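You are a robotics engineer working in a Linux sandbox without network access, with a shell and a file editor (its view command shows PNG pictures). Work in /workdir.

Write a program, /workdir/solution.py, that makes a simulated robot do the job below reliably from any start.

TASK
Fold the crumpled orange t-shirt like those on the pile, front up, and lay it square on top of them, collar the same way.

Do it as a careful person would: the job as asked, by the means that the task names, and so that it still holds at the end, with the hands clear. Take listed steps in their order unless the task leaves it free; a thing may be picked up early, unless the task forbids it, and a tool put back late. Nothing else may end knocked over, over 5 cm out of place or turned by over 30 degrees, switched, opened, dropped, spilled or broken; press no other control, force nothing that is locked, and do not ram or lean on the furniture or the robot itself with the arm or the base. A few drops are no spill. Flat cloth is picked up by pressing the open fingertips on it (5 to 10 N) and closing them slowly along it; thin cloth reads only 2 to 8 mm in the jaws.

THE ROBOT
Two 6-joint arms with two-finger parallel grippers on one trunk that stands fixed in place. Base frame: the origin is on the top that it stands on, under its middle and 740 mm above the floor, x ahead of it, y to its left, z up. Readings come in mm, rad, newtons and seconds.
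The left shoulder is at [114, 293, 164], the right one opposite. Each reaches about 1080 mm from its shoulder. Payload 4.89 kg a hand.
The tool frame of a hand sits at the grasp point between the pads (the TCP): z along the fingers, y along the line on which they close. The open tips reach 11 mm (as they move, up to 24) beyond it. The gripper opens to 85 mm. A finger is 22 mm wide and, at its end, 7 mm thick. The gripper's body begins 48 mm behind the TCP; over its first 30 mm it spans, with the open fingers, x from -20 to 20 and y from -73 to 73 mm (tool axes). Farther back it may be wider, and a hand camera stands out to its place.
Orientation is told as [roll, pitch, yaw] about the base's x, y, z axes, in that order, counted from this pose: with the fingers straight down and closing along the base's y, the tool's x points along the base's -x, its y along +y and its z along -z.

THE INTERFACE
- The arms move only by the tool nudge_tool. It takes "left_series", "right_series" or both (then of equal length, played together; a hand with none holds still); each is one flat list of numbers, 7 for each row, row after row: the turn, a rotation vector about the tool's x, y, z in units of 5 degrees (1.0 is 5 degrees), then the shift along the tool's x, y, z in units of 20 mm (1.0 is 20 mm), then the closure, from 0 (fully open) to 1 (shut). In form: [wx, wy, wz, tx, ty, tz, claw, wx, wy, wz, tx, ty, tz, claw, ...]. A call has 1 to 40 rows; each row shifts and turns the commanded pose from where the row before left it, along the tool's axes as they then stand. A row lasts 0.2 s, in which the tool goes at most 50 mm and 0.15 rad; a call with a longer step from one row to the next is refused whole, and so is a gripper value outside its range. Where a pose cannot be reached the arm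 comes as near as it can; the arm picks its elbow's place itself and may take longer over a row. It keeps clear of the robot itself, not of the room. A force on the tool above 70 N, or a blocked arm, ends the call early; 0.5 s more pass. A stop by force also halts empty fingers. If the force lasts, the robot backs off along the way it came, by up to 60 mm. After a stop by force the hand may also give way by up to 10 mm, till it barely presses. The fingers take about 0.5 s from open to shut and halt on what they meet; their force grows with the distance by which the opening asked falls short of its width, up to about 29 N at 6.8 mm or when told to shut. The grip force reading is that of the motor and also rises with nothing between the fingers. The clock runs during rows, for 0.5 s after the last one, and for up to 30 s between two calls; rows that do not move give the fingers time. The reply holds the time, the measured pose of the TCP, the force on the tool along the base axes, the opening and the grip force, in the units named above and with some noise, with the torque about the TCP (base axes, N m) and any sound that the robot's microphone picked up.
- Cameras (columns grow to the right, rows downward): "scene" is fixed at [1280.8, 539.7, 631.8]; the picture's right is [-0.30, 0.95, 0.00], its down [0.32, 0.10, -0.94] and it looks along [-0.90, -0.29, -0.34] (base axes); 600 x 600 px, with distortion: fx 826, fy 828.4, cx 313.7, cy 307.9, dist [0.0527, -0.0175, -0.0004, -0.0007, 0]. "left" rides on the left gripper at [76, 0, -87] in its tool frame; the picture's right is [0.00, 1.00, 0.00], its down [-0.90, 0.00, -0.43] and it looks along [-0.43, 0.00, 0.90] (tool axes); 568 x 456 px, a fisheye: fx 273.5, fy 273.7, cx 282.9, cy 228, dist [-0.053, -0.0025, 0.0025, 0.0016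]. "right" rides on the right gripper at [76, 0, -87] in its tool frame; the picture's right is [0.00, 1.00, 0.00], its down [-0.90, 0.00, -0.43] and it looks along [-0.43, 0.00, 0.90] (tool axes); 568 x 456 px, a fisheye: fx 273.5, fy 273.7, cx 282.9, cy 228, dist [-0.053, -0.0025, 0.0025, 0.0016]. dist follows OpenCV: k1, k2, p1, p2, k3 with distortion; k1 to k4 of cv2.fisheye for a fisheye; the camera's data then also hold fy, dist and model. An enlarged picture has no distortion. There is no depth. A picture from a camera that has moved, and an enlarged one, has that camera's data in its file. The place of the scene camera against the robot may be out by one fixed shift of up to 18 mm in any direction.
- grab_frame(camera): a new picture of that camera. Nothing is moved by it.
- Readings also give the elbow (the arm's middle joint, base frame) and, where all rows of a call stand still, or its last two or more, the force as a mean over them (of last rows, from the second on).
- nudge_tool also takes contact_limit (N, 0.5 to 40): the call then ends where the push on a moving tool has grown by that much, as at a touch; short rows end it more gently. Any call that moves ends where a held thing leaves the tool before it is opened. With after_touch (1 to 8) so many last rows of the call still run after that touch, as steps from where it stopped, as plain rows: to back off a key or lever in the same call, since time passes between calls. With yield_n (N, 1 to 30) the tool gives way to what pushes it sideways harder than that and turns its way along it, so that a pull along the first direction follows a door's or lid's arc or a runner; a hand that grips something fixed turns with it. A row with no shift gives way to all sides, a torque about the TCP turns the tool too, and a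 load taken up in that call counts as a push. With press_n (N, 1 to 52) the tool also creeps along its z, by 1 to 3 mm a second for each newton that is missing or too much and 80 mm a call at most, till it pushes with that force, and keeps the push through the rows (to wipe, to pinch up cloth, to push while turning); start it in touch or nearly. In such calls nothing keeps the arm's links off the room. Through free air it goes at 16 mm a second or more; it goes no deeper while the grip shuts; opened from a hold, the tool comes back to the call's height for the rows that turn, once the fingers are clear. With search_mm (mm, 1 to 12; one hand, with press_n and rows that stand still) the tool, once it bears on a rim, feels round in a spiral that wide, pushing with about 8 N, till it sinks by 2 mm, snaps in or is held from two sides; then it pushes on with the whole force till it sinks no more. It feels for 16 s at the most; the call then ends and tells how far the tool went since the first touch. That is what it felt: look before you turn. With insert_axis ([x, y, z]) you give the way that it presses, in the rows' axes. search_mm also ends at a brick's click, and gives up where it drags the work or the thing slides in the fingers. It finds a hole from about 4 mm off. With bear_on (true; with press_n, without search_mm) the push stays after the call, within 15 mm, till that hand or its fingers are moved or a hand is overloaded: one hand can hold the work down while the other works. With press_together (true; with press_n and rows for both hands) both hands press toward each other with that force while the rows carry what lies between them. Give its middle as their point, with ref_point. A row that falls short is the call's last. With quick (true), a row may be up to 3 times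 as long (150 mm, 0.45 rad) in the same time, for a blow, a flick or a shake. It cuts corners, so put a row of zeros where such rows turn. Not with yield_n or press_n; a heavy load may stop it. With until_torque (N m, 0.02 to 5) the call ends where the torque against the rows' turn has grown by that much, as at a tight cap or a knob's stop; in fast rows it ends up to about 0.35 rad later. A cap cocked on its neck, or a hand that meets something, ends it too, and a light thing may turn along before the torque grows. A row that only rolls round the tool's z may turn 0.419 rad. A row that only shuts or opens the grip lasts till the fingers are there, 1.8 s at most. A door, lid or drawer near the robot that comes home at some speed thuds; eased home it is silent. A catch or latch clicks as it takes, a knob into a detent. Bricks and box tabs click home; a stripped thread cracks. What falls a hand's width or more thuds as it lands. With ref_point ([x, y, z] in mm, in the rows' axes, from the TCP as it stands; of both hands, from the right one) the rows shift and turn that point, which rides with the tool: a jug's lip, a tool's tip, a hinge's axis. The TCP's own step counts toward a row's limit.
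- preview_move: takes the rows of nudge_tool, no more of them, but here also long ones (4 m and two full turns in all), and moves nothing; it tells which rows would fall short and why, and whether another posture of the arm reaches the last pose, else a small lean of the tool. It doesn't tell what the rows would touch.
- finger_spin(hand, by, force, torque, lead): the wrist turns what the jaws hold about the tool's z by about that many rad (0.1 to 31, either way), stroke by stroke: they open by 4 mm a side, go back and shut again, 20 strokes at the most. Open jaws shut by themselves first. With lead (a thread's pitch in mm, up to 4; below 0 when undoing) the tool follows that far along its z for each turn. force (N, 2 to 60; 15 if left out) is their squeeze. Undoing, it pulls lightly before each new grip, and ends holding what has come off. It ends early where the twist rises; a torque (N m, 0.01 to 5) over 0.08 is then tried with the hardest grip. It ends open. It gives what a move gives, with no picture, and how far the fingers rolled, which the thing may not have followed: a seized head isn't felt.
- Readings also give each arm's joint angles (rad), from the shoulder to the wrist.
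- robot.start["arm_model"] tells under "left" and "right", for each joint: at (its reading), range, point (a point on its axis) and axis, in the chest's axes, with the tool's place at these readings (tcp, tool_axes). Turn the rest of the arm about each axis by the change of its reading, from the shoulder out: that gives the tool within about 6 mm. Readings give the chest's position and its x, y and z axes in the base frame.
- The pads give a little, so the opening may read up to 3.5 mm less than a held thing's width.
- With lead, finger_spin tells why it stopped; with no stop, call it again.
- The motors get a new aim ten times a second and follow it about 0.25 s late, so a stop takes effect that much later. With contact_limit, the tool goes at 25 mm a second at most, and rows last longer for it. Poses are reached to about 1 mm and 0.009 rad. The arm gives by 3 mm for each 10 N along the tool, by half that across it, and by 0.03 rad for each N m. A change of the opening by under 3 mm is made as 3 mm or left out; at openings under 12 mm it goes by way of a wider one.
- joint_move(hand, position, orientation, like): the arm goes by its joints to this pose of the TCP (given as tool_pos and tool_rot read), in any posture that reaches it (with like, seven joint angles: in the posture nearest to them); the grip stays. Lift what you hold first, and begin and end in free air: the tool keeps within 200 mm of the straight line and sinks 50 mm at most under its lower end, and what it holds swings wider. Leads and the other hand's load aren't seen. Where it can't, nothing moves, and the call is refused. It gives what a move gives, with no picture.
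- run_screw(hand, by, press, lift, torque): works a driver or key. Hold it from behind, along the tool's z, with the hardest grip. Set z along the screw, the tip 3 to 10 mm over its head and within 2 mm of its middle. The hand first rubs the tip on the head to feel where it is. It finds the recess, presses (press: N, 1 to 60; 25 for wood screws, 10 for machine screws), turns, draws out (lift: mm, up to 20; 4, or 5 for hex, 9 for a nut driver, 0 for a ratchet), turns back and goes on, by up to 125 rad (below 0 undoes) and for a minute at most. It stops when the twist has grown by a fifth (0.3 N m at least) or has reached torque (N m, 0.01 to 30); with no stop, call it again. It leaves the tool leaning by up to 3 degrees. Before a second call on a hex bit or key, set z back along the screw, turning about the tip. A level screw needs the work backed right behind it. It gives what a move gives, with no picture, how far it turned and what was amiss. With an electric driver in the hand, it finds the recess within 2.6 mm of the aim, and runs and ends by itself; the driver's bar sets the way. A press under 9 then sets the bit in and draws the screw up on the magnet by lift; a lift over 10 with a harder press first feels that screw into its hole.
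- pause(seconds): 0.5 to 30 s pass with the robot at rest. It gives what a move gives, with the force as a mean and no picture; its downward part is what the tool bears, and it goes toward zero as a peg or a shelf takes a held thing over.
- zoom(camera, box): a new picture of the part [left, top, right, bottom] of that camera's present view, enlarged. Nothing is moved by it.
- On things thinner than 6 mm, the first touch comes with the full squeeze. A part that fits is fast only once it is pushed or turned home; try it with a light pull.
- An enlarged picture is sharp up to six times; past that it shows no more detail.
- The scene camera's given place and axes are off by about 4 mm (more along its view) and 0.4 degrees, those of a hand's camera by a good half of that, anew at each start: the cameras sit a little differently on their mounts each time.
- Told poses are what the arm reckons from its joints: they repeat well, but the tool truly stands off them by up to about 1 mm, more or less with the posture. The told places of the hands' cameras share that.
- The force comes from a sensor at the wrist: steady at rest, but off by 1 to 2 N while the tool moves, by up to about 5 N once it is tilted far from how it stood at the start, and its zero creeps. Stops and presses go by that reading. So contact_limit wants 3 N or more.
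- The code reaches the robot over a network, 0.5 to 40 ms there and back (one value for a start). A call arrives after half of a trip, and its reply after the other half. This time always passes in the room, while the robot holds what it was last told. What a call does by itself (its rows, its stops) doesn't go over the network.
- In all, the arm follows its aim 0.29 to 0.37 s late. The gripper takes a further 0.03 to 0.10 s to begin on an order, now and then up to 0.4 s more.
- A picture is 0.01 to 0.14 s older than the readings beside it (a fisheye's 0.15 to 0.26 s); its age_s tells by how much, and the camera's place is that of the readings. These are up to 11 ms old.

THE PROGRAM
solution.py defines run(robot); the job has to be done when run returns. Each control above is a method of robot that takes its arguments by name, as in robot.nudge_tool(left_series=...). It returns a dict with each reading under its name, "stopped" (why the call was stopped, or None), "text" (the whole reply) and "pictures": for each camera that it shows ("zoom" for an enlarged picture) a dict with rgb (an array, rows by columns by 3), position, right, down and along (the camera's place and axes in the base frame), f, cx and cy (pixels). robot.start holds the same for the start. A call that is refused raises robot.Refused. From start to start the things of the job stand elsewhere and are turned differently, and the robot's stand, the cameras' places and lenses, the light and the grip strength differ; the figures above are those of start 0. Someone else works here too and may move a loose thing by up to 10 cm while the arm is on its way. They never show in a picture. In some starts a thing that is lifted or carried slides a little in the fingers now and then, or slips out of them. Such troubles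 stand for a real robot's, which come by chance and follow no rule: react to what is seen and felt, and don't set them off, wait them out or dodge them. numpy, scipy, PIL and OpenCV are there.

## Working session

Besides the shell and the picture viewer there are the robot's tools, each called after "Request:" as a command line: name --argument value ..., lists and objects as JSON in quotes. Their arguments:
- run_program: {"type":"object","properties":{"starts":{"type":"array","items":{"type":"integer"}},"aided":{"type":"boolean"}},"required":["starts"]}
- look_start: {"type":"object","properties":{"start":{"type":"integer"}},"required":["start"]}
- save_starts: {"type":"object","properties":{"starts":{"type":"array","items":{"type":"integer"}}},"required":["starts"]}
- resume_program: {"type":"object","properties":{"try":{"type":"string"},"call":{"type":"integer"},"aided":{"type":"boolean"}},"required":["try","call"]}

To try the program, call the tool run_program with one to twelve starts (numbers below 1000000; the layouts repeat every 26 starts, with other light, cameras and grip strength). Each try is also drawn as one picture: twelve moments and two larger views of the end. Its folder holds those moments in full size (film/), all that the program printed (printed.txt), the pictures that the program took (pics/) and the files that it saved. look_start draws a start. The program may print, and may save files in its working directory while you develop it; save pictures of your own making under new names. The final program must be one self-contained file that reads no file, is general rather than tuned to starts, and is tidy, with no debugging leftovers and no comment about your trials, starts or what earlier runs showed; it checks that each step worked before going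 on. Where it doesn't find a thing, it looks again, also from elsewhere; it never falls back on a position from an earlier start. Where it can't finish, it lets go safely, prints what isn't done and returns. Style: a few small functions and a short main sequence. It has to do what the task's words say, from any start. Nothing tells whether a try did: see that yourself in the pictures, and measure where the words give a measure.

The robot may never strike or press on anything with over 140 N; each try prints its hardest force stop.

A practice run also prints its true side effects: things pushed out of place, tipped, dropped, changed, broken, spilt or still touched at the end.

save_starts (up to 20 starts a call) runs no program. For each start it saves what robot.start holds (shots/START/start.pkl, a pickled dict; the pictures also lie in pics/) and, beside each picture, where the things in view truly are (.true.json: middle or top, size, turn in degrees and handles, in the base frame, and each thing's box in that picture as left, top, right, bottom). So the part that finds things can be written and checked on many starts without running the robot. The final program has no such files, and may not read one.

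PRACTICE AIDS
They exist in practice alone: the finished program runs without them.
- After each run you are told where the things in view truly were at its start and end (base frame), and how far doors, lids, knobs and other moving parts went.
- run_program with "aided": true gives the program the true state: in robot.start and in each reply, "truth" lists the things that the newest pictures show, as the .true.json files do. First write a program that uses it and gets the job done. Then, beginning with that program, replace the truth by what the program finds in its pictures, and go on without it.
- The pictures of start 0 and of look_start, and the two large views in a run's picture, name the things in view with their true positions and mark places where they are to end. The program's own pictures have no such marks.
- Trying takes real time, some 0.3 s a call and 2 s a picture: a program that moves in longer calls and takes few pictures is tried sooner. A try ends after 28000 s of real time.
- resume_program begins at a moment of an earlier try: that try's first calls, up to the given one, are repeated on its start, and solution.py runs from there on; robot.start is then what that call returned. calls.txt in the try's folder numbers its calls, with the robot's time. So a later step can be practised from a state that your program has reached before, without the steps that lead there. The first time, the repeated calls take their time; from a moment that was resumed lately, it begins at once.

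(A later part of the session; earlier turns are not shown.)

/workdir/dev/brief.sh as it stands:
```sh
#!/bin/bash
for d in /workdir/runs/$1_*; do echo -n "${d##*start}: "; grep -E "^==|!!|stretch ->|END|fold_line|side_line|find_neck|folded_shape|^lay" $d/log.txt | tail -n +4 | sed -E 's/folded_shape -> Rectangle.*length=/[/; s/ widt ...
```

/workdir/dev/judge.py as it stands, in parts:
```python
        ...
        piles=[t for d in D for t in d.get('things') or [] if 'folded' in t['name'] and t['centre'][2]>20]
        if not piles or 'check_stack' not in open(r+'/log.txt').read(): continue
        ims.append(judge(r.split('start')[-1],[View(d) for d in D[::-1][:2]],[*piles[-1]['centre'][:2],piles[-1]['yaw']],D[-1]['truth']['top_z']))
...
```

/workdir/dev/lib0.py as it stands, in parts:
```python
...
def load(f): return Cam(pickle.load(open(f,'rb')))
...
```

```bash
cd /workdir; bash dev/brief.sh 026 900; sed -n '/== draw_pile_near/,$p' runs/026_start77/log.txt | cut -c1-230
```

```text
52: spread_di; 787.8;lay_yoke;take_shou; (([214., -90.]), (-146), (2.5)); 612.2;lay_open;take_side; fold_line; 646.9;fold_side;take_cros; [682.8,251.5); [682.8,251.5);fold_half;draw_pile; [349.8,277.5);push_pile; [350.6,278.5);take_pack; [372.2,284.5); [372.2,284.5);lay_on_pi;push_pile;pull_stra; !! the pile's end does not show;clear_up;push_pile;finish;inspect;END 175.7;

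56: spread_di; 807.8;lay_yoke;take_shou; (([238., 132.]), (-168), (7.8)); !! the shoulders do not lie open;spread_di; 812.5;lay_yoke;take_shou; (([196., -44.]), (170), (6.1)); !! the shoulders do not lie open;clear_up;finish;END 95.8;

59: spread_di; 819.0;lay_yoke;take_shou; (([214., -68.]), (-146), (1.9)); 633.2;lay_open;take_side; fold_line; 657.6;fold_side;take_cros; [684.6,268.4); [684.6,268.4);fold_half;draw_pile; [355.3,282.5);push_pile; [354.4,282.0);take_pack; [353.2,294.6); [353.2,294.6);lay_on_pi;push_pile;pull_stra;lies_squa;clear_up;push_pile;finish;inspect;pat;pat;END 195.8;

62: spread_di; 793.6;lay_yoke;take_shou; (([240., -68.]), (-146), (4.8)); 638.5;lay_open;take_side; fold_line; 646.2;fold_side;take_cros; [676.8,255.2); [676.8,255.2);fold_half;draw_pile; [351.9,278.1);push_pile; [361.5,280.2);take_pack; [357.0,281.7); [357.0,281.7);lay_on_pi;push_pile;pull_stra;lies_squa;clear_up;push_pile;finish;inspect;pat;pat;END 185.9;

63: spread_di; 686.7; 848.7;lay_yoke;take_shou; (([266., 18.]), (154), (1.4)); 607.0;lay_open;take_side; !! the shirt does not lie open;clear_up;finish;END 98.4;

64: spread_di; 780.2;lay_yoke;take_shou; (([ 208., -100.]), (-150), (3.9)); 640.4;lay_open;take_side; fold_line; 648.9;fold_side;take_cros; [668.8,262.8); [668.8,262.8);fold_half;draw_pile; [353.1,279.4);push_pile; [350.2,280.3);take_pack; [354.0,282.7); [354.0,282.7);lay_on_pi;push_pile;pull_stra;lies_squa;clear_up;push_pile;finish;inspect;END 200.7;

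70: spread_di; 791.0;lay_yoke;take_shou; (([230., -72.]), (-144), (4.9)); 626.9;lay_open;take_side; fold_line; 645.1;fold_side;take_cros; [660.1,260.2); [660.1,260.2);fold_half;draw_pile; [353.2,279.2);push_pile; [353.3,280.1);take_pack; [360.5,285.1); [360.5,285.1);lay_on_pi;push_pile;pull_stra;lies_squa;clear_up;push_pile;finish;inspect;pat;pat;END 211.6;

71: spread_di; 780.2;lay_yoke;take_shou; (([228., -56.]), (-146), (4.1)); 624.1;lay_open;take_side; fold_line; 651.6;fold_side;take_cros; [664.6,253.5); [664.6,253.5);fold_half;draw_pile; [351.1,280.6);push_pile; [386.0,286.0);take_pack; [376.3,271.4); [376.3,271.4);lay_on_pi;push_pile;pull_stra;lies_squa;pull_stra;clear_up;push_pile;finish;inspect;END 214.1;

72: spread_di; 790.8;lay_yoke;take_shou; (([214., -90.]), (-148), (4.0)); 641.1;lay_open;take_side; fold_line; 664.9;fold_side;take_cros; [660.6,263.0); [660.6,263.0);fold_half;draw_pile; [353.9,281.5);push_pile; [356.8,281.5);take_pack; [372.0,288.0); [372.0,288.0);lay_on_pi;push_pile;pull_stra;lies_squa;clear_up;push_pile;finish;inspect;pat;pat;END 191.1;

74: spread_di; 813.1;lay_yoke;take_shou; (([224., -80.]), (-146), (3.9)); 638.2;lay_open;take_side; fold_line; 648.2;fold_side;take_cros; [675.7,260.1); [675.7,260.1);fold_half;draw_pile; [353.8,279.9);push_pile; [351.0,279.4);take_pack; [356.2,285.2); [356.2,285.2);lay_on_pi;push_pile;pull_stra; !! an arm has no room for a move ('left', 'fore', 83, '0/13', array([;clear_up;push_pile;finish;inspect;pat;pat;END 214.3;

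75: spread_di; 787.7;lay_yoke;take_shou; (([302., 42.]), (162), (4.0)); 456.4;lay_open;take_side; !! the shirt does not lie open;clear_up;finish;END 72.4;

77: spread_di; 797.3;lay_yoke;take_shou; (([226., -66.]), (-150), (2.3)); 625.0;lay_open;take_side; fold_line; 642.7;fold_side;take_cros; [659.7,254.8); [659.7,254.8);fold_half;draw_pile; [349.3,276.1);push_pile; [347.9,276.9);take_pack; [361.4,279.4); [361.4,279.4);lay_on_pi;push_pile;pull_stra;lies_squa;clear_up;push_pile;finish;inspect;END 184.7;

== draw_pile_near
  #56 mv13 t=107.7 r=1893 L[359 723 439] F[ 0.   0.2 -0.4] w85.2 
  #57 p16 left [[313, -158, 6], [231, -150, 10], [330, -112, 18], [209, -105, 22], [268, -217, 3]] 39.0
  folded_shape -> Rectangle(centre=([219.7, 723.7]), collar=([-1., -0.]), length=349.3, width=276.1)
== push_pile
  #58 mv27 t=114.0 r=1906 L[159 727 160] F[0.5 0.2 0. ] w85.2 
  #59 mv8 t=116.2 r=1912 L[498 714 440] F[ 0.1  0.  -0.9] w85.2 
  #60 p17 left [[313, -158, 6], [231, -150, 10], [330, -112, 18], [209, -105, 22], [268, -217, 3]] 39.0
  folded_shape -> Rectangle(centre=([376.3, 721.6]), collar=([-1. , -0.1]), length=347.9, width=276.9)
== take_packet
  #61 mv9 t=118.8 r=1917 L[379 190 430] F[ 0.3  0.2 -1. ] w85.2 R[ 381 -190  430] F[-0.6 -0.9  0.3] w85.2 
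  #62 p18 left [[313, -158, 6], [231, -150, 10], [330, -112, 18], [209, -105, 22], [268, -217, 3]] 39.0
  #63 p19 right
  folded_shape -> Rectangle(centre=([262.7, -48. ]), collar=([ 0.1, -1. ]), length=361.4, width=279.4)
  fill 0.8906496301767343
  folded_shape -> Rectangle(centre=([262.7, -48. ]), collar=([ 0.1, -1. ]), length=361.4, width=279.4)
  #64 mv11 t=121.9 r=1938 L[ 174 -113   21] F[0.6 0.5 1.7] w85.2 R[ 371 -103   22] F[-0.4 -0.8  2.5] w85.2 
  #65 mv6 t=123.7 r=2007 L[ 174 -112   33] F[1.2 0.8 8.7] w24.0 R[ 374 -101   34] F[-2.1  0.1  5.6] w22.8 
  #66 mv1 t=124.5 r=2049 L[ 174 -112   34] F[ 3.   0.  12.4] w13.3 R[ 373 -101   34] F[-1.9  0.6  9. ] w15.1 
  take_packet -> (Rectangle(centre=([262.7, -48. ]), collar=([ 0.1, -1. ]), length=361.4, width=279.4), {'left': (71.3), 'right': (60.5)})
== lay_on_pile
  tight 6 15/32
  #67 mv32 t=131.6 r=2292 L[381 820 292] F[ 0.5 -4.8  0.2] w12.1 R[390 607 272] F[ 2.3  3.4 -3.4] w13.3 
  #68 mv11 t=134.8 r=2406 L[239 810 100] F[ 0.1 -3.9 -1.2] w11.6 R[250 599  90] F[ 1.5  1.5 -2.2] w12.8 
  #69 mv9 t=137.2 r=2471 L[277 812 216] F[ 0.3 -0.5 -2.4] w60.9 R[280 548 180] F[ 2.1 -1.2 -2.1] w60.4 
  #70 mv10 t=140.7 r=2480 R[452   2 430] F[-0.5 -0.8  0.5] w82.8 
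== push_pile
  #71 mv35 t=148.5 r=2543 L[460 722 160] F[ 0.3 -0.5 -0.2] w85.2 
== pull_straight
  #72 mv12 t=151.5 r=2548 L[398 724 440] F[ 0.1  0.1 -0.5] w85.2 
  #73 p20 left [[66, 643, 8], [49, 732, 16], [61, 624, 52], [61, 747, 60], [89, 688, 2]] 87.0
  pile_under -> Rectangle(centre=([286.1, 725.6]), collar=([-1., -0.]), length=347.9, width=276.9)
  #74 mv13 t=155.9 r=2593 L[269 817  70] F[ 0.5 -0.2  3.3] w50.0 R[284 570  67] F[ 0.9 -0.7 -0.4] w50.0 
  #75 mv6 t=157.8 r=2657 L[268 817  71] F[-1.  -1.2  8.1] w8.0 R[287 569  65] F[ 0.5 -1.  -0.8] w4.4 
  #76 mv13 t=161.1 r=2761 L[442 841  69] F[-0.9 -0.4  1. ] w7.1 R[440 590  70] F[ 1.9 -1.2 -1.4] w4.1 
  #77 mv9 t=163.7 r=2794 L[442 842 199] F[ 0.3  0.  -0.1] w60.0 R[432 540 169] F[ 2.1 -0.7 -1.8] w60.0 
  #78 mv9 t=166.1 r=2797 R[449   0 433] F[-1.  -0.5  1.2] w82.8 
== lies_square
  #79 mv7 t=168.1 r=2799 L[426 725 440] F[ 0.6 -0.3 -1.1] w85.2 
  #80 p21 left [[168, 691, 46], [188, 778, 50], [215, 668, 58], [239, 790, 65], [122, 741, 41]] 77.0
  square 18.0 20.0 [ 10.   12.5  13.1 -12.7]
  lies_square -> True
== clear_up
== push_pile
  #81 mv27 t=174.3 r=2847 L[421 729 160] F[ 0.1 -0.8 -0.1] w85.2 
== finish
  #82 mv7 t=176.9 r=2853 R[522 330 250] F[ 2.  -1.5 -1.7] w85.2 
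== inspect
  #83 mv12 t=179.9 r=2857 L[410 724 400] F[ 0.  -0.1 -1.7] w85.2 
  #84 p22 left [[128, 691, 45], [148, 779, 50], [175, 668, 57], [198, 790, 65], [82, 741, 41]] 76.0
  #85 p23 zoom [[128, 691, 45], [148, 779, 50], [175, 668, 57], [198, 790, 65], [82, 741, 41]] 76.0
  #86 p24 right
  #87 p25 zoom [[128, 691, 45], [148, 779, 50], [175, 668, 57], [198, 790, 65], [82, 741, 41]] 76.0
  #88 mv3 t=181.2 r=2864 L[359 724 440] F[ 0.1  0.1 -0.6] w85.2 
  #89 p26 left [[128, 691, 45], [148, 779, 50], [175, 668, 57], [198, 790, 65], [82, 741, 41]] 76.0
  #90 mv4 t=182.8 r=2868 L[420 664 521] F[-0.5  0.1 -0.3] w85.2 
  #91 p27 left [[128, 691, 45], [148, 779, 50], [175, 668, 57], [198, 790, 65], [82, 741, 41]] 76.0
  #92 mv5 t=184.7 r=2871 L[289 724 400] F[-0.1 -0.1 -0.4] w85.2 
  #93 p28 left [[128, 691, 45], [148, 779, 50], [175, 668, 57], [198, 790, 65], [82, 741, 41]] 76.0
END 184.7
```

View /workdir/runs/026_start77/film.png

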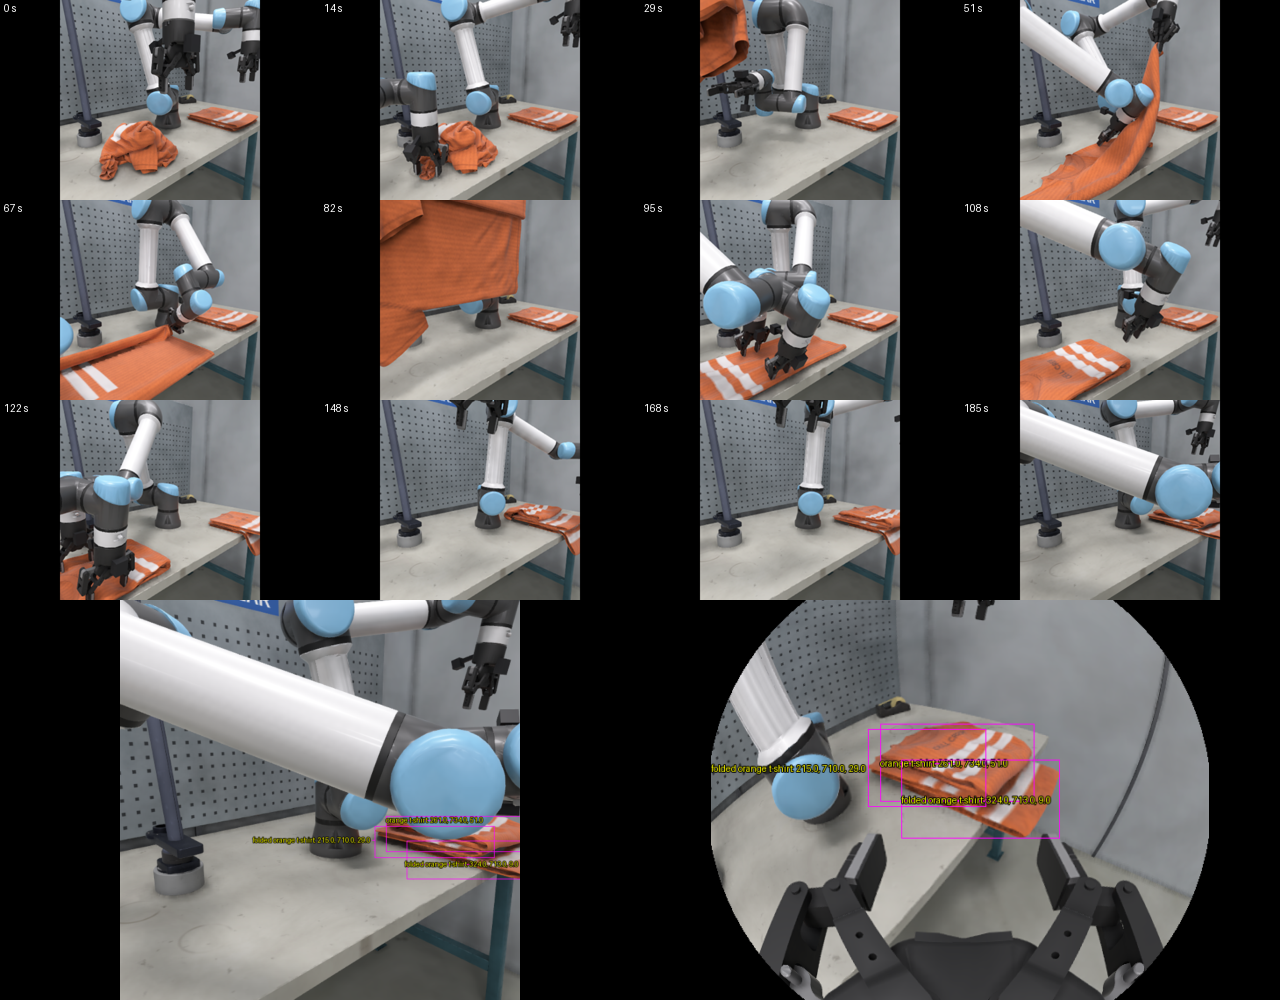

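```bash
cd /workdir; ls runs/026_start77/film; python - <<'EOF'
import glob,cv2,numpy as np
ims=[]
for r in ('026_start77','026_start52','024_start6'):
    F=sorted(glob.glob(f'/workdir/runs/{r}/film/*'))
    F=[f for f in F if 'end' not in f][-5:-1]
    print(F)
    ims.append(np.hstack([cv2.resize(cv2.imread(f)[280:480,380:600],(400,364),interpolation=cv2.INTER_CUBIC) for f in F]))
cv2.imwrite('view/a.png',np.vstack(ims))
EOF
for r in 024_start6 024_start14 024_start15 026_start52 026_start64 026_start70 026_start74 026_start71; do echo $r $(sed -n '/== draw_pile_near/,/take_packet/p' runs/$r/log.txt | grep -o 'centre=([^)]*)') $(grep -o 'pile_under.*collar' runs/$r/log.txt); done
```

```text
00_0s.png
01_14s.png
02_29s.png
03_51s.png
04_67s.png
05_82s.png
06_95s.png
07_108s.png
08_122s.png
09_148s.png
10_168s.png
11_185s.png
['/workdir/runs/026_start77/film/07_108s.png', '/workdir/runs/026_start77/film/08_122s.png', '/workdir/runs/026_start77/film/09_148s.png', '/workdir/runs/026_start77/film/10_168s.png']
['/workdir/runs/026_start52/film/07_99s.png', '/workdir/runs/026_start52/film/08_118s.png', '/workdir/runs/026_start52/film/09_139s.png', '/workdir/runs/026_start52/film/10_159s.png']
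['/workdir/runs/024_start6/film/07_101s.png', '/workdir/runs/024_start6/film/08_121s.png', '/workdir/runs/024_start6/film/09_149s.png', '/workdir/runs/024_start6/film/10_170s.png']
024_start6 centre=([214.8, 721.2]) centre=([343.3, 716.8]) pile_under -> Rectangle(centre=([227.4, 716.7]), collar
024_start14 centre=([215., 722.]) centre=([341.1, 715.5]) pile_under -> Rectangle(centre=([222.6, 720.3]), collar
024_start15 centre=([210.8, 721.3]) centre=([340. , 717.1]) pile_under -> Rectangle(centre=([223.8, 723.9]), collar
026_start52 centre=([215.5, 727.5]) centre=([372., 720.])
026_start64 centre=([215.7, 725.2]) centre=([370.4, 722.4]) pile_under -> Rectangle(centre=([279.9, 726.5]), collar pile_under -> Rectangle(centre=([284.9, 724.4]), collar
026_start70 centre=([211.8, 725.1]) centre=([370. , 720.6]) pile_under -> Rectangle(centre=([275.4, 723.9]), collar
026_start74 centre=([217.5, 724.7]) centre=([372.1, 719.7]) pile_under -> Rectangle(centre=([281.6, 723. ]), collar
026_start71 centre=([164.6, 675.9]) centre=([301., 673.]) pile_under -> Rectangle(centre=([269. , 676.1]), collar pile_under -> Rectangle(centre=([270.1, 667.7]), collar pile_under -> Rectangle(centre=([274.1, 672.2]), collar pile_under -> Rectangle(centre=([278.1, 664.8]), collar
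```

View /workdir/view/a.png

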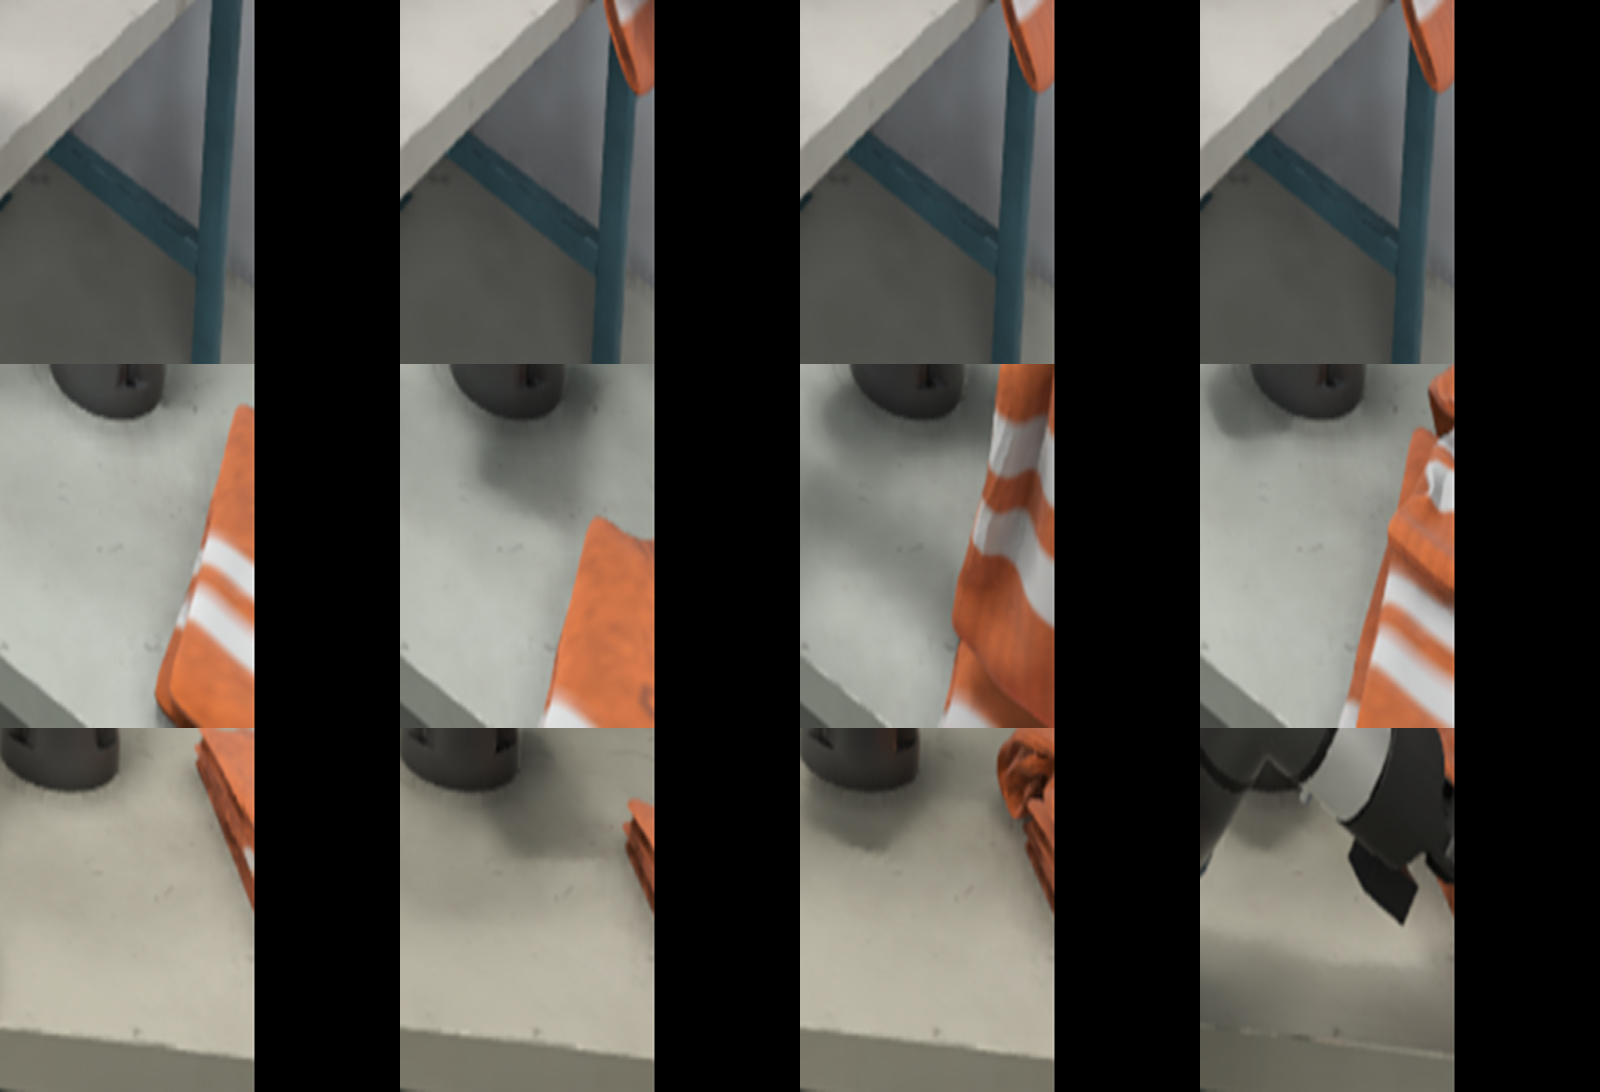

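```bash
cd /workdir; python - <<'EOF'
import glob,cv2,numpy as np,pickle
ims=[]
def C(f,b): return cv2.resize(cv2.imread(f)[b[1]:b[3],b[0]:b[2]],(380,380),interpolation=cv2.INTER_CUBIC)
F=sorted(glob.glob(f'/workdir/runs/026_start77/film/*'))
print(cv2.imread(F[0]).shape)
ims.append(np.hstack([C(f,(350,170,530,350)) for f in F[7:11]]))
Z=[]
for r in ('026_start77','026_start52','026_start64','026_start70','026_start74','026_start71','026_start62','026_start59'):
    f=sorted(glob.glob(f'runs/{r}/p*zoom_inspect.pkl'))[-1]; Z.append(cv2.resize(pickle.load(open(f,'rb'))['rgb'][...,::-1],(380,380)))
ims+= [np.hstack(Z[:4]),np.hstack(Z[4:])]
cv2.imwrite('view/a.png',np.vstack(ims))
for r in ('026_start77','026_start52','026_start64','026_start70','026_start74','026_start71','024_start6','024_start14'):
    print(r,open(f'runs/{r}/log.txt').read().split('bench_edge -> ')[1][:6])
    for f in sorted(glob.glob(f'runs/{r}/p*left*.pkl')):
        d=pickle.load(open(f,'rb')); P=[(t['centre'],t['yaw']) for t in d['things'] or [] if 'folded' in t['name']]
        if P and ('push' in f or 'pull' in f or 'draw' in f): print('  ',f.split('/')[-1],P)
EOF
```

```text
(400, 640, 3)
026_start77 416.0

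   p16_left_draw_pile_near.pkl [([211.0, 724.0, 29.0], 91.0)]
   p17_left_push_pile.pkl [([369.0, 720.0, 29.0], 93.0)]
   p20_left_pull_straight.pkl [([254.0, 709.0, 29.0], 95.0), ([326.0, 712.0, -41.0], 90.0)]
026_start52 414.0

   p16_left_draw_pile_near.pkl [([212.0, 724.0, 29.0], 91.0)]
   p17_left_push_pile.pkl [([368.0, 717.0, 29.0], 92.0)]
   p20_left_pull_straight.pkl [([249.0, 716.0, 30.0], 94.0), ([331.0, 710.0, -31.0], 90.0)]
026_start64 414.0

   p16_left_draw_pile_near.pkl [([212.0, 724.0, 29.0], 91.0)]
   p17_left_push_pile.pkl [([366.0, 720.0, 29.0], 92.0)]
   p20_left_pull_straight.pkl [([255.0, 714.0, 29.0], 94.0), ([324.0, 712.0, -40.0], 90.0)]
   p21_left_pull_straight.pkl [([255.0, 714.0, 29.0], 94.0), ([324.0, 712.0, -40.0], 90.0)]
026_start70 412.0

   p16_left_draw_pile_near.pkl [([212.0, 724.0, 29.0], 91.0)]
   p17_left_push_pile.pkl [([369.0, 719.0, 29.0], 92.0)]
   p20_left_pull_straight.pkl [([253.0, 715.0, 29.0], 94.0), ([324.0, 712.0, -40.0], 90.0)]
026_start74 414.0

   p16_left_draw_pile_near.pkl [([212.0, 724.0, 29.0], 91.0)]
   p17_left_push_pile.pkl [([367.0, 720.0, 29.0], 93.0)]
   p20_left_pull_straight.pkl [([255.0, 715.0, 29.0], 95.0), ([325.0, 713.0, -41.0], 90.0)]
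026_start71 364.0

   p16_left_draw_pile_near.pkl [([162.0, 674.0, 29.0], 91.0)]
   p17_left_push_pile.pkl [([316.0, 672.0, 29.0], 92.0)]
   p20_left_pull_straight.pkl [([291.0, 672.0, 29.0], 92.0)]
   p22_left_pull_straight.pkl [([291.0, 672.0, 29.0], 92.0)]
   p23_left_pull_straight.pkl [([291.0, 672.0, 29.0], 92.0), ([247.0, 679.0, 9.0], 89.0)]
   p24_left_pull_straight.pkl [([291.0, 672.0, 29.0], 92.0), ([247.0, 679.0, 9.0], 88.0)]
024_start6 412.0

   p16_left_draw_pile_near.pkl [([212.0, 724.0, 29.0], 91.0)]
   p17_left_push_pile.pkl [([341.0, 721.0, 30.0], 93.0)]
   p21_left_pull_straight.pkl [([228.0, 718.0, 29.0], 94.0)]
024_start14 414.0

   p16_left_draw_pile_near.pkl [([212.0, 724.0, 29.0], 91.0)]
   p17_left_push_pile.pkl [([339.0, 717.0, 30.0], 92.0)]
   p21_left_pull_straight.pkl [([224.0, 720.0, 29.0], 93.0)]
```

View /workdir/view/a.png

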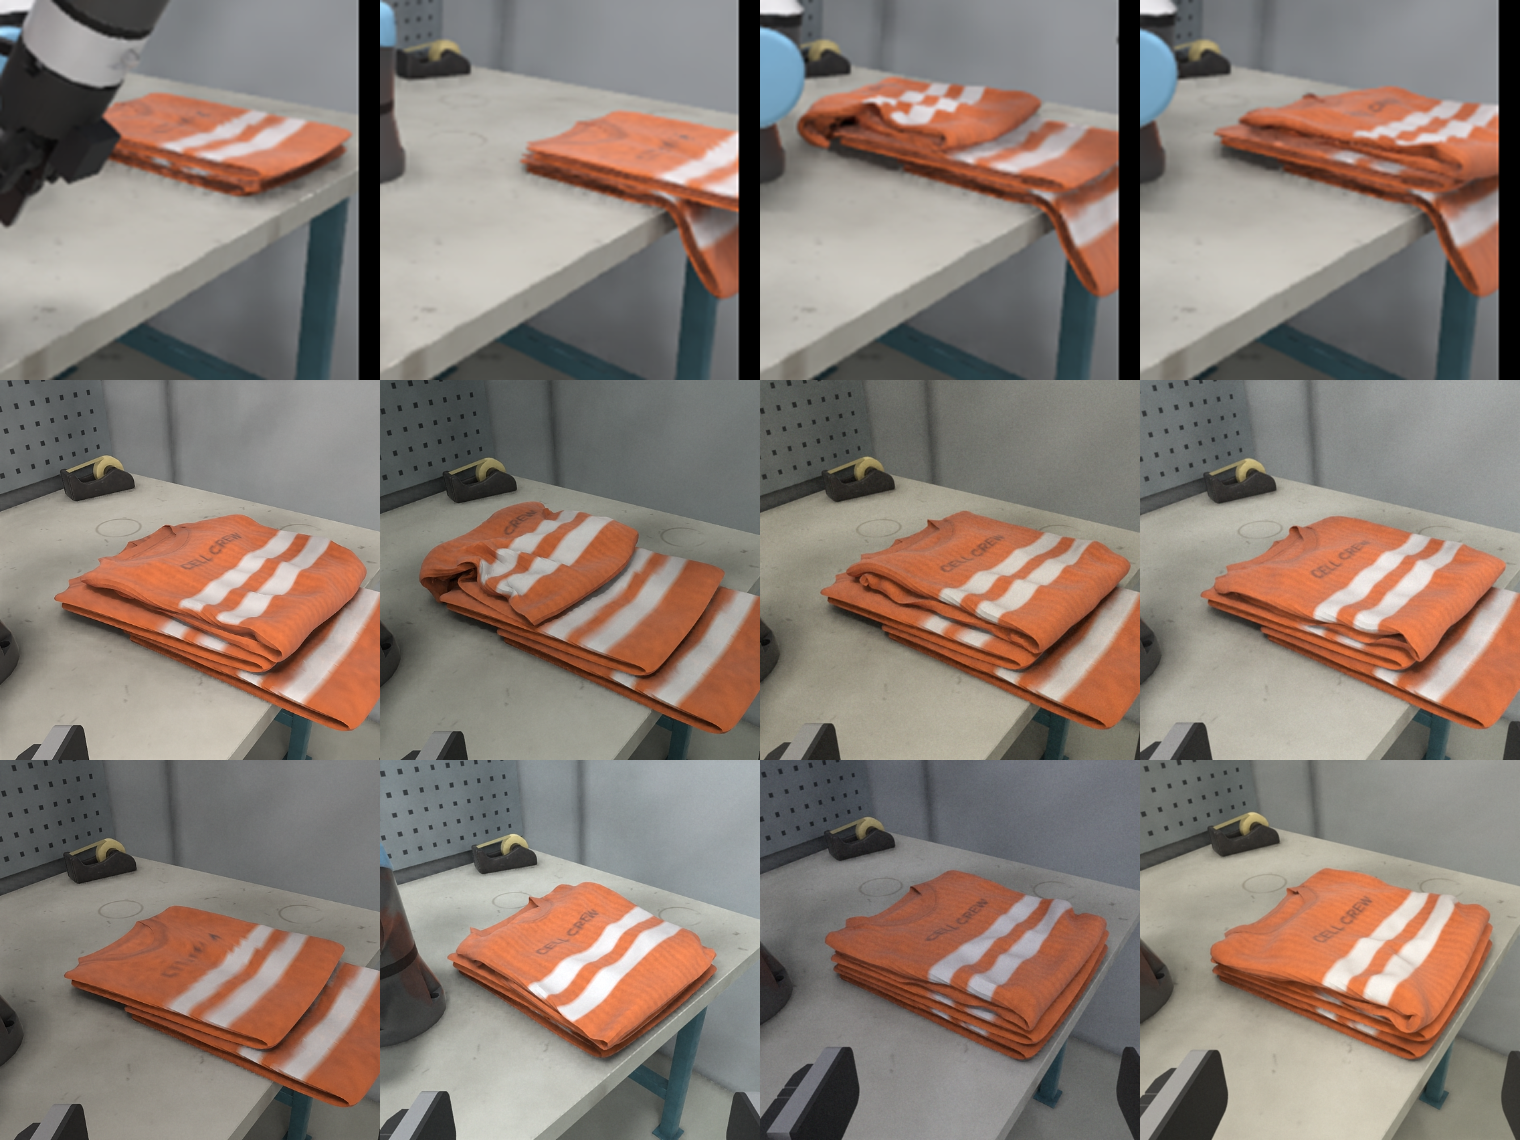

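```bash
cd /workdir; grep '!!' runs/026_start74/log.txt | cut -c1-600; for k in 62 72 59 71 74; do echo "--- $k"; sed -n '/== draw_pile_near/,/== inspect/p' runs/026_start$k/log.txt | grep -vE 'right$|fill|mv[789] .*w85' | cut -c1-175; done | head -150
```

```text
  !! an arm has no room for a move ('left', 'fore', 83, '0/13', array([273.7, 831.7,  78.9]), array([-1.4,  0.1,  2.2,  2.3,  1.6,  0.2])) ('right', 'joint', -3, '12/13', array([439.6, 591.9,  70.4]), array([1. , 1.6, 0.1, 2.7, 1.2, 2.9])) ('between', np.float64(42.77190651884405))
--- 62
== draw_pile_near
  #56 mv12 t=107.9 r=1807 L[405 671 442] F[-0.2 -0.3  0.4] w84.8 
  #57 p16 left [[322, -128, 1], [222, -154, 1], [335, -115, 24], [202, -106, 29], [280, -214, 4]] 39.0
  folded_shape -> Rectangle(centre=([264.5, 673.9]), collar=([-1., -0.]), length=351.9, width=278.1)
== push_pile
  #58 mv25 t=113.7 r=1818 L[180 677 164] F[-0.3  0.8  0.9] w84.8 
  #59 mv8 t=115.9 r=1822 L[517 677 439] F[-0.2  0.2  0.1] w84.8 
  #60 p17 left [[322, -128, 1], [222, -154, 1], [335, -115, 24], [202, -106, 29], [280, -214, 4]] 39.0
  folded_shape -> Rectangle(centre=([399.7, 668.5]), collar=([-1., 0.]), length=361.5, width=280.2)
== take_packet
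  #62 p18 left [[322, -128, 1], [222, -154, 1], [335, -115, 24], [202, -106, 29], [280, -214, 4]] 39.0
  folded_shape -> Rectangle(centre=([257.4, -49.9]), collar=([ 0.1, -1. ]), length=357.0, width=281.7)
  folded_shape -> Rectangle(centre=([257.4, -49.9]), collar=([ 0.1, -1. ]), length=357.0, width=281.7)
  #64 mv11 t=121.7 r=1851 L[ 168 -118   22] F[ 0.2 -0.9  2.4] w85.3 R[373 -94  23] F[-0.4  0.5  2.9] w85.3 
  #65 mv6 t=123.5 r=1909 L[ 168 -116   33] F[1.  1.6 8.7] w23.1 R[375 -94  34] F[-2.   1.   8.2] w22.4 
  #66 mv1 t=124.3 r=1946 L[ 168 -116   34] F[ 2.6  3.3 16.1] w14.3 R[375 -95  34] F[-1.3  2.4 11.7] w16.9 
  take_packet -> (Rectangle(centre=([257.4, -49.9]), collar=([ 0.1, -1. ]), length=357.0, width=281.7), {'left': (70.7), 'right': (65.7)})
== lay_on_pile
  #67 mv32 t=131.4 r=2205 L[406 771 281] F[ 0.4 -7.2  0.6] w12.7 R[402 550 268] F[-1.2  7.7 -0.6] w15.1 
  tight 7 5/12
  #68 mv12 t=134.6 r=2338 L[264 771  99] F[-1.3 -3.6  2.2] w12.7 R[257 552  90] F[-2.2  6.7  0.2] w14.8 
  #69 mv9 t=137.2 r=2400 L[303 772 215] F[-0.3  1.4  0.5] w60.1 R[284 500 181] F[-2.   1.9  0.7] w60.1 
== push_pile
  #71 mv35 t=147.4 r=2478 L[486 666 160] F[-0.1 -0.3 -0.1] w84.0 
== pull_straight
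  #72 mv12 t=150.5 r=2482 L[418 674 440] F[ 0.1  0.  -0.2] w84.0 
  #73 p20 left [[97, 609, 19], [75, 714, 9], [62, 584, 42], [64, 720, 48], [96, 665, 2]] 91.0
  pile_under -> Rectangle(centre=([271.3, 669. ]), collar=([-1., -0.]), length=361.5, width=280.2)
  #74 mv13 t=154.2 r=2526 L[265 771  72] F[-0.1  0.3  1.4] w49.7 R[282 538  62] F[-2.8  2.2  0.5] w50.4 
  #75 mv6 t=156.1 r=2576 L[266 770  72] F[-0.7 -2.   4.8] w7.5 R[285 536  60] F[-2.   3.1  0.4] w4.4 
  #76 mv11 t=159.1 r=2671 L[432 777  75] F[-1.9  0.   1.9] w6.8 R[445 537  70] F[-3.   1.2  1.3] w4.4 
  #77 mv9 t=161.7 r=2706 L[432 747 197] F[-0.4  0.6 -0.3] w60.3 R[466 490 170] F[-2.1  1.6  0.2] w60.1 
== lies_square
  #80 p21 left [[146, 612, 49], [156, 737, 50], [207, 601, 49], [236, 736, 63], [118, 672, 41]] 77.0
  square 1.0 7.0 [ -3.   13.9   0.3 -18.9]
  lies_square -> True
== clear_up
== push_pile
== finish
== inspect
--- 72
== draw_pile_near
  #56 mv12 t=110.3 r=1917 L[404 670 440] F[ 0.2 -0.1 -1.1] w85.3 
  #57 p16 left [[325, -165, 6], [208, -156, 2], [304, -116, 5], [184, -110, 25], [246, -231, 2]] 41.0
  folded_shape -> Rectangle(centre=([262. , 672.4]), collar=([-1., -0.]), length=353.9, width=281.5)
== push_pile
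  #58 mv26 t=116.4 r=1928 L[173 677 161] F[ 0.2  0.4 -0.2] w85.3 
  #60 p17 left [[325, -165, 6], [208, -156, 2], [304, -116, 5], [184, -110, 25], [246, -231, 2]] 41.0
  folded_shape -> Rectangle(centre=([383., 677.]), collar=([-1., -0.]), length=356.8, width=281.5)
== take_packet
  #62 p18 left [[325, -165, 6], [208, -156, 2], [304, -116, 5], [184, -110, 25], [246, -231, 2]] 41.0
  folded_shape -> Rectangle(centre=([254., -64.]), collar=([-0., -1.]), length=372.0, width=288.0)
  folded_shape -> Rectangle(centre=([254., -64.]), collar=([-0., -1.]), length=372.0, width=288.0)
  #64 mv11 t=124.4 r=1959 L[ 152 -127   21] F[ 0.  -0.1  1.8] w85.3 R[ 364 -129   23] F[-0.1 -0.1  1.4] w85.3 
  #65 mv6 t=126.3 r=2009 L[ 154 -128   33] F[0.6 1.8 7.7] w23.9 R[ 368 -128   34] F[-1.   0.2  5.9] w23.5 
  #66 mv1 t=127.7 r=2070 L[ 154 -128   33] F[ 2.   2.  11.6] w13.2 R[ 367 -127   34] F[-2.   0.7 10.5] w15.5 
  take_packet -> (Rectangle(centre=([254., -64.]), collar=([-0., -1.]), length=372.0, width=288.0), {'left': (75.1), 'right': (75.0)})
== lay_on_pile
  #67 mv33 t=135.0 r=2308 L[390 780 303] F[ 0.4 -2.1 -0.7] w12.4 R[396 554 281] F[-0.2  1.1 -0.5] w13.2 
  tight 6 5/13
  #68 mv13 t=138.6 r=2428 L[244 776  99] F[ 0.9 -1.7 -1.3] w12.0 R[245 550  91] F[-0.6  0.4  2.2] w12.8 
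  #69 mv9 t=141.4 r=2485 L[282 778 216] F[ 0.5 -0.2 -0.6] w60.9 R[273 499 181] F[ 0.  -1.5  1. ] w60.5 
== push_pile
  #71 mv34 t=151.3 r=2555 L[483 681 161] F[ 0.3  0.4 -0.6] w84.8 
== pull_straight
  #72 mv12 t=154.3 r=2557 L[419 673 440] F[ 0.7  0.3 -1.2] w84.8 
  #73 p20 left [[69, 586, 20], [75, 708, 21], [89, 611, 52], [79, 727, 65], [75, 664, 2]] 85.0
  pile_under -> Rectangle(centre=([269.7, 670.6]), collar=([-1., -0.]), length=356.8, width=281.5)
  #74 mv12 t=157.8 r=2604 L[275 778  72] F[-0.4 -0.2  2.8] w50.4 R[299 543  67] F[ 0.1 -1.7  2.4] w50.8 
  #75 mv6 t=159.8 r=2676 L[275 779  72] F[ 0.4 -2.4  7.1] w6.1 R[300 541  66] F[ 0.3 -0.2  2.1] w4.0 
  #76 mv10 t=162.5 r=2761 L[425 786  75] F[-3.9 -0.5  6.2] w5.7 R[442 542  70] F[-1.1 -1.5  1.1] w4.0 
  #77 mv9 t=165.0 r=2793 L[426 765 200] F[-0.5  0.   0.7] w59.6 R[461 494 169] F[ 0.2 -1.1  0.5] w60.1 
  #78 mv9 t=168.3 r=2797 R[451   2 432] F[ 0.5  0.6 -0.3] w82.7 
== lies_square
  #79 mv8 t=170.5 r=2799 L[410 671 440] F[ 0.5  0.1 -1. ] w84.8 
  #80 p21 left [[173, 610, 55], [173, 731, 48], [215, 627, 56], [230, 747, 65], [110, 689, 41]] 84.0
  square 3.0 10.0 [  6.7   1.1  18.1 -14.2]
  lies_square -> True
== clear_up
== push_pile
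== finish
  #81 mv7 t=173.6 r=2804 R[518 329 250] F[-0.4 -1.4  1.8] w82.7 
== inspect
--- 59
== draw_pile_near
  #56 mv12 t=113.4 r=1838 L[402 671 438] F[-0.3 -1.8  0.9] w85.1 
  #57 p16 left [[322, -117, 1], [229, -163, 4], [318, -89, 9], [221, -83, 13], [283, -191, 2]] 36.0
  folded_shape -> Rectangle(centre=([260.7, 670.9]), collar=([-1., -0.]), length=355.3, width=282.5)
== push_pile
  #58 mv26 t=119.6 r=1849 L[172 676 161] F[ 0.1  0.2 -0.1] w85.1 
  #60 p17 left [[322, -117, 1], [229, -163, 4], [318, -89, 9], [221, -83, 13], [283, -191, 2]] 36.0
  folded_shape -> Rectangle(centre=([381.9, 674.7]), collar=([-1., -0.]), length=354.4, width=282.0)
== take_packet
  #62 p18 left [[322, -117, 1], [229, -163, 4], [318, -89, 9], [221, -83, 13], [283, -191, 2]] 36.0
  folded_shape -> Rectangle(centre=([256.9, -37.6]), collar=([ 0.1, -1. ]), length=353.2, width=294.6)
  folded_shape -> Rectangle(centre=([256.9, -37.6]), collar=([ 0.1, -1. ]), length=353.2, width=294.6)
  #64 mv11 t=127.9 r=1881 L[ 157 -102   22] F[ 0.1 -0.6  2.1] w85.1 R[375 -83  22] F[-0.2 -0.6  4.7] w85.1 
  #65 mv6 t=129.9 r=1940 L[ 160 -101   33] F[0.9 1.6 8.7] w18.0 R[376 -81  35] F[-1.5 -1.2 13.5] w23.1 
  #66 mv1 t=131.6 r=1994 L[ 159 -102   33] F[ 3.6  2.5 12.7] w14.3 R[376 -81  35] F[-1.5 -1.3 19.3] w18.5 
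  take_packet -> (Rectangle(centre=([256.9, -37.6]), collar=([ 0.1, -1. ]), length=353.2, width=294.6), {'left': (62.3), 'right': (51.6)})
== lay_on_pile
  #67 mv33 t=139.0 r=2250 L[387 784 276] F[ 0.2 -6.1  1. ] w13.6 R[393 547 267] F[ 1.4  4.8 -0.1] w14.1 
  tight 7 5/13
  #68 mv13 t=142.8 r=2388 L[243 778  99] F[-0.5 -7.5  2.8] w13.6 R[249 543  89] F[0.8 3.2 0.1] w13.6 
  #69 mv9 t=145.5 r=2455 L[283 780 216] F[ 0.8 -4.1  1.5] w60.1 R[278 493 180] F[ 0.8 -1.3  0.1] w60.1 
== push_pile
  #71 mv34 t=155.4 r=2540 L[482 679 160] F[ 0.2 -0.1  0.7] w85.1 
== pull_straight
  #72 mv12 t=158.6 r=2595 L[419 671 440] F[ 0.3 -1.6  1.2] w85.1 
  #73 p20 left [[99, 598, 18], [90, 680, 10], [84, 592, 68], [91, 685, 60], [66, 641, 1]] 95.0
  pile_under -> Rectangle(centre=([270.5, 663.6]), collar=([-1. , -0.1]), length=354.4, width=282.0)
  #74 mv13 t=162.6 r=2685 L[261 769  72] F[ 0.9 -0.8  1. ] w50.4 R[288 532  62] F[ 0.9 -2.3  0.9] w49.5 
  #75 mv6 t=164.7 r=2733 L[261 769  72] F[ 0.5 -4.3  8.3] w6.8 R[292 532  61] F[ 1.1 -0.6  3.1] w6.4 
  #76 mv11 t=167.6 r=2806 L[422 782  74] F[-1.4 -2.9  2.3] w6.8 R[445 540  70] F[-0.4  0.6  1.2] w5.9 
  #77 mv9 t=170.3 r=2839 L[422 761 199] F[ 1.2 -0.5 -0.3] w60.1 R[466 493 170] F[ 1.1 -0.7  0.3] w60.5 
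== lies_square
  #80 p21 left [[146, 595, 47], [149, 692, 52], [232, 609, 64], [250, 709, 57], [133, 647, 41]] 83.0
  square 1.0 10.0 [-9.6 14.8 -2.  -7.7]
  lies_square -> True
== clear_up
== push_pile
== finish
== inspect
--- 71
== draw_pile_near
  #56 mv12 t=109.9 r=1937 L[343 675 441] F[0.1 0.2 0.8] w84.8 
  #57 p16 left [[285, -162, 2], [183, -169, 3], [295, -140, 13], [178, -108, 33], [228, -254, 2]] 53.0
  folded_shape -> Rectangle(centre=([164.6, 675.9]), collar=([-1., -0.]), length=351.1, width=280.6)
== push_pile
  #58 mv30 t=117.6 r=1952 L[113 678 164] F[-0.5  0.1 -0.1] w84.8 
  #59 mv10 t=121.0 r=1956 L[462 676 442] F[-0.2  0.1  1. ] w84.8 
  #60 p17 left [[285, -162, 2], [183, -169, 3], [295, -140, 13], [178, -108, 33], [228, -254, 2]] 53.0
  folded_shape -> Rectangle(centre=([301., 673.]), collar=([-1., 0.]), length=386.0, width=286.0)
== take_packet
  #61 mv9 t=123.6 r=1961 L[381 190 431] F[0.1 0.5 1. ] w84.8 R[ 380 -189  431] F[-0.5  0.4 -0.2] w84.8 
  #62 p18 left [[285, -162, 2], [183, -169, 3], [295, -140, 13], [178, -108, 33], [228, -254, 2]] 53.0
  folded_shape -> Rectangle(centre=([221.3, -68.4]), collar=([ 0.1, -1. ]), length=376.3, width=271.4)
  folded_shape -> Rectangle(centre=([221.3, -68.4]), collar=([ 0.1, -1. ]), length=376.3, width=271.4)
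  #64 mv12 t=127.6 r=1998 L[ 137 -140   23] F[-0.7  1.8  7.3] w82.6 R[ 329 -131   22] F[-0.8 -0.4  0.1] w84.8 
  #65 mv6 t=129.7 r=2079 L[ 139 -140   36] F[ 1.1  1.1 11.7] w18.9 R[ 333 -128   34] F[-0.7 -0.7  5.1] w10.9 
  #66 mv1 t=130.5 r=2123 L[ 138 -140   35] F[ 3.5  0.  18.2] w15.4 R[ 332 -128   33] F[ 1.1 -1.5  9.7] w9.0 
  take_packet -> (Rectangle(centre=([221.3, -68.4]), collar=([ 0.1, -1. ]), length=376.3, width=271.4), {'left': (73.7), 'right': (63.5)})
== lay_on_pile
  tight 0 12/34
  #67 mv34 t=138.0 r=2369 L[366 767 306] F[ 0.1 -4.3  0.5] w12.5 R[365 560 290] F[2.6 7.8 1.2] w8.0 
  #68 mv11 t=141.2 r=2480 L[223 768 100] F[ 0.  -2.9  2.1] w12.2 R[222 562  89] F[1.1 6.6 1.2] w7.7 
  #69 mv9 t=144.6 r=2539 L[262 769 216] F[-0.1  0.5  1.4] w60.5 R[256 515 180] F[0.6 4.3 1.7] w60.5 
== push_pile
  #71 mv29 t=155.1 r=2579 L[498 651 160] F[0.  0.5 0.3] w83.5 
```

```bash
cd /workdir; sed -i "s/'check_stack' not in/'lies_square' not in/" dev/judge.py; python dev/judge.py '026_*'; grep -h "square [0-9-]" runs/026_*/log.txt; for k in 59 62 70 72; do grep -A30 '== inspect' runs/026_start$k/log.txt | grep -o '\] [0-9.]*$' | tr '\n' ' '; echo; done
```

```text
59 339x292 top +3 end -14 sides +14 -2 median sides [11. -4.] fill 0.92 top_z 83.0
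62 352x287 top +10 end -8 sides -5 +12 median sides [-8.  2.] fill 0.90 top_z 77.0
64 400x336 top -5 end +55 sides -4 +60 median sides [-10.  34.] fill 0.85 top_z 77.0
70 405x292 top +0 end +55 sides +1 +11 median sides [-7.  6.] fill 0.90 top_z 77.0
71 353x290 top +4 end -1 sides +9 +1 median sides [ 0. -7.] fill 0.89 top_z 93.0
72 358x292 top +23 end -15 sides -2 +14 median sides [-5.  8.] fill 0.90 top_z 84.0
77 395x337 top -10 end +55 sides -3 +60 median sides [-12.  11.] fill 0.79 top_z 76.0
  square 1.0 10.0 [-9.6 14.8 -2.  -7.7]
  lies_square -> True
  square 1.0 7.0 [ -3.   13.9   0.3 -18.9]
  lies_square -> True
  square 20.0 20.0 [ 13.2  -1.4  22.4 -11.8]
  lies_square -> True
  square 14.0 8.0 [  5.7  12.2  13.9 -13.3]
  lies_square -> True
  square 4.0 9.0 [-31.9  27.6 -24.7  -8.6]
  lies_square -> False
  square 3.0 10.0 [  6.7   1.1  18.1 -14.2]
  lies_square -> True
  square 18.0 20.0 [ 10.   12.5  13.1 -12.7]
  lies_square -> True
] 83.0 ] 83.0 ] 83.0 ] 83.0 ] 83.0 ] 83.0 ] 79.0 ] 79.0 
] 77.0 ] 77.0 ] 77.0 ] 77.0 ] 77.0 ] 77.0 ] 76.0 ] 76.0 
] 77.0 ] 77.0 ] 77.0 ] 77.0 ] 77.0 ] 77.0 ] 77.0 ] 77.0 ] 74.0 ] 74.0 ] 74.0 
] 84.0 ] 84.0 ] 84.0 ] 84.0 ] 84.0 ] 84.0 ] 79.0 ] 79.0 
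```

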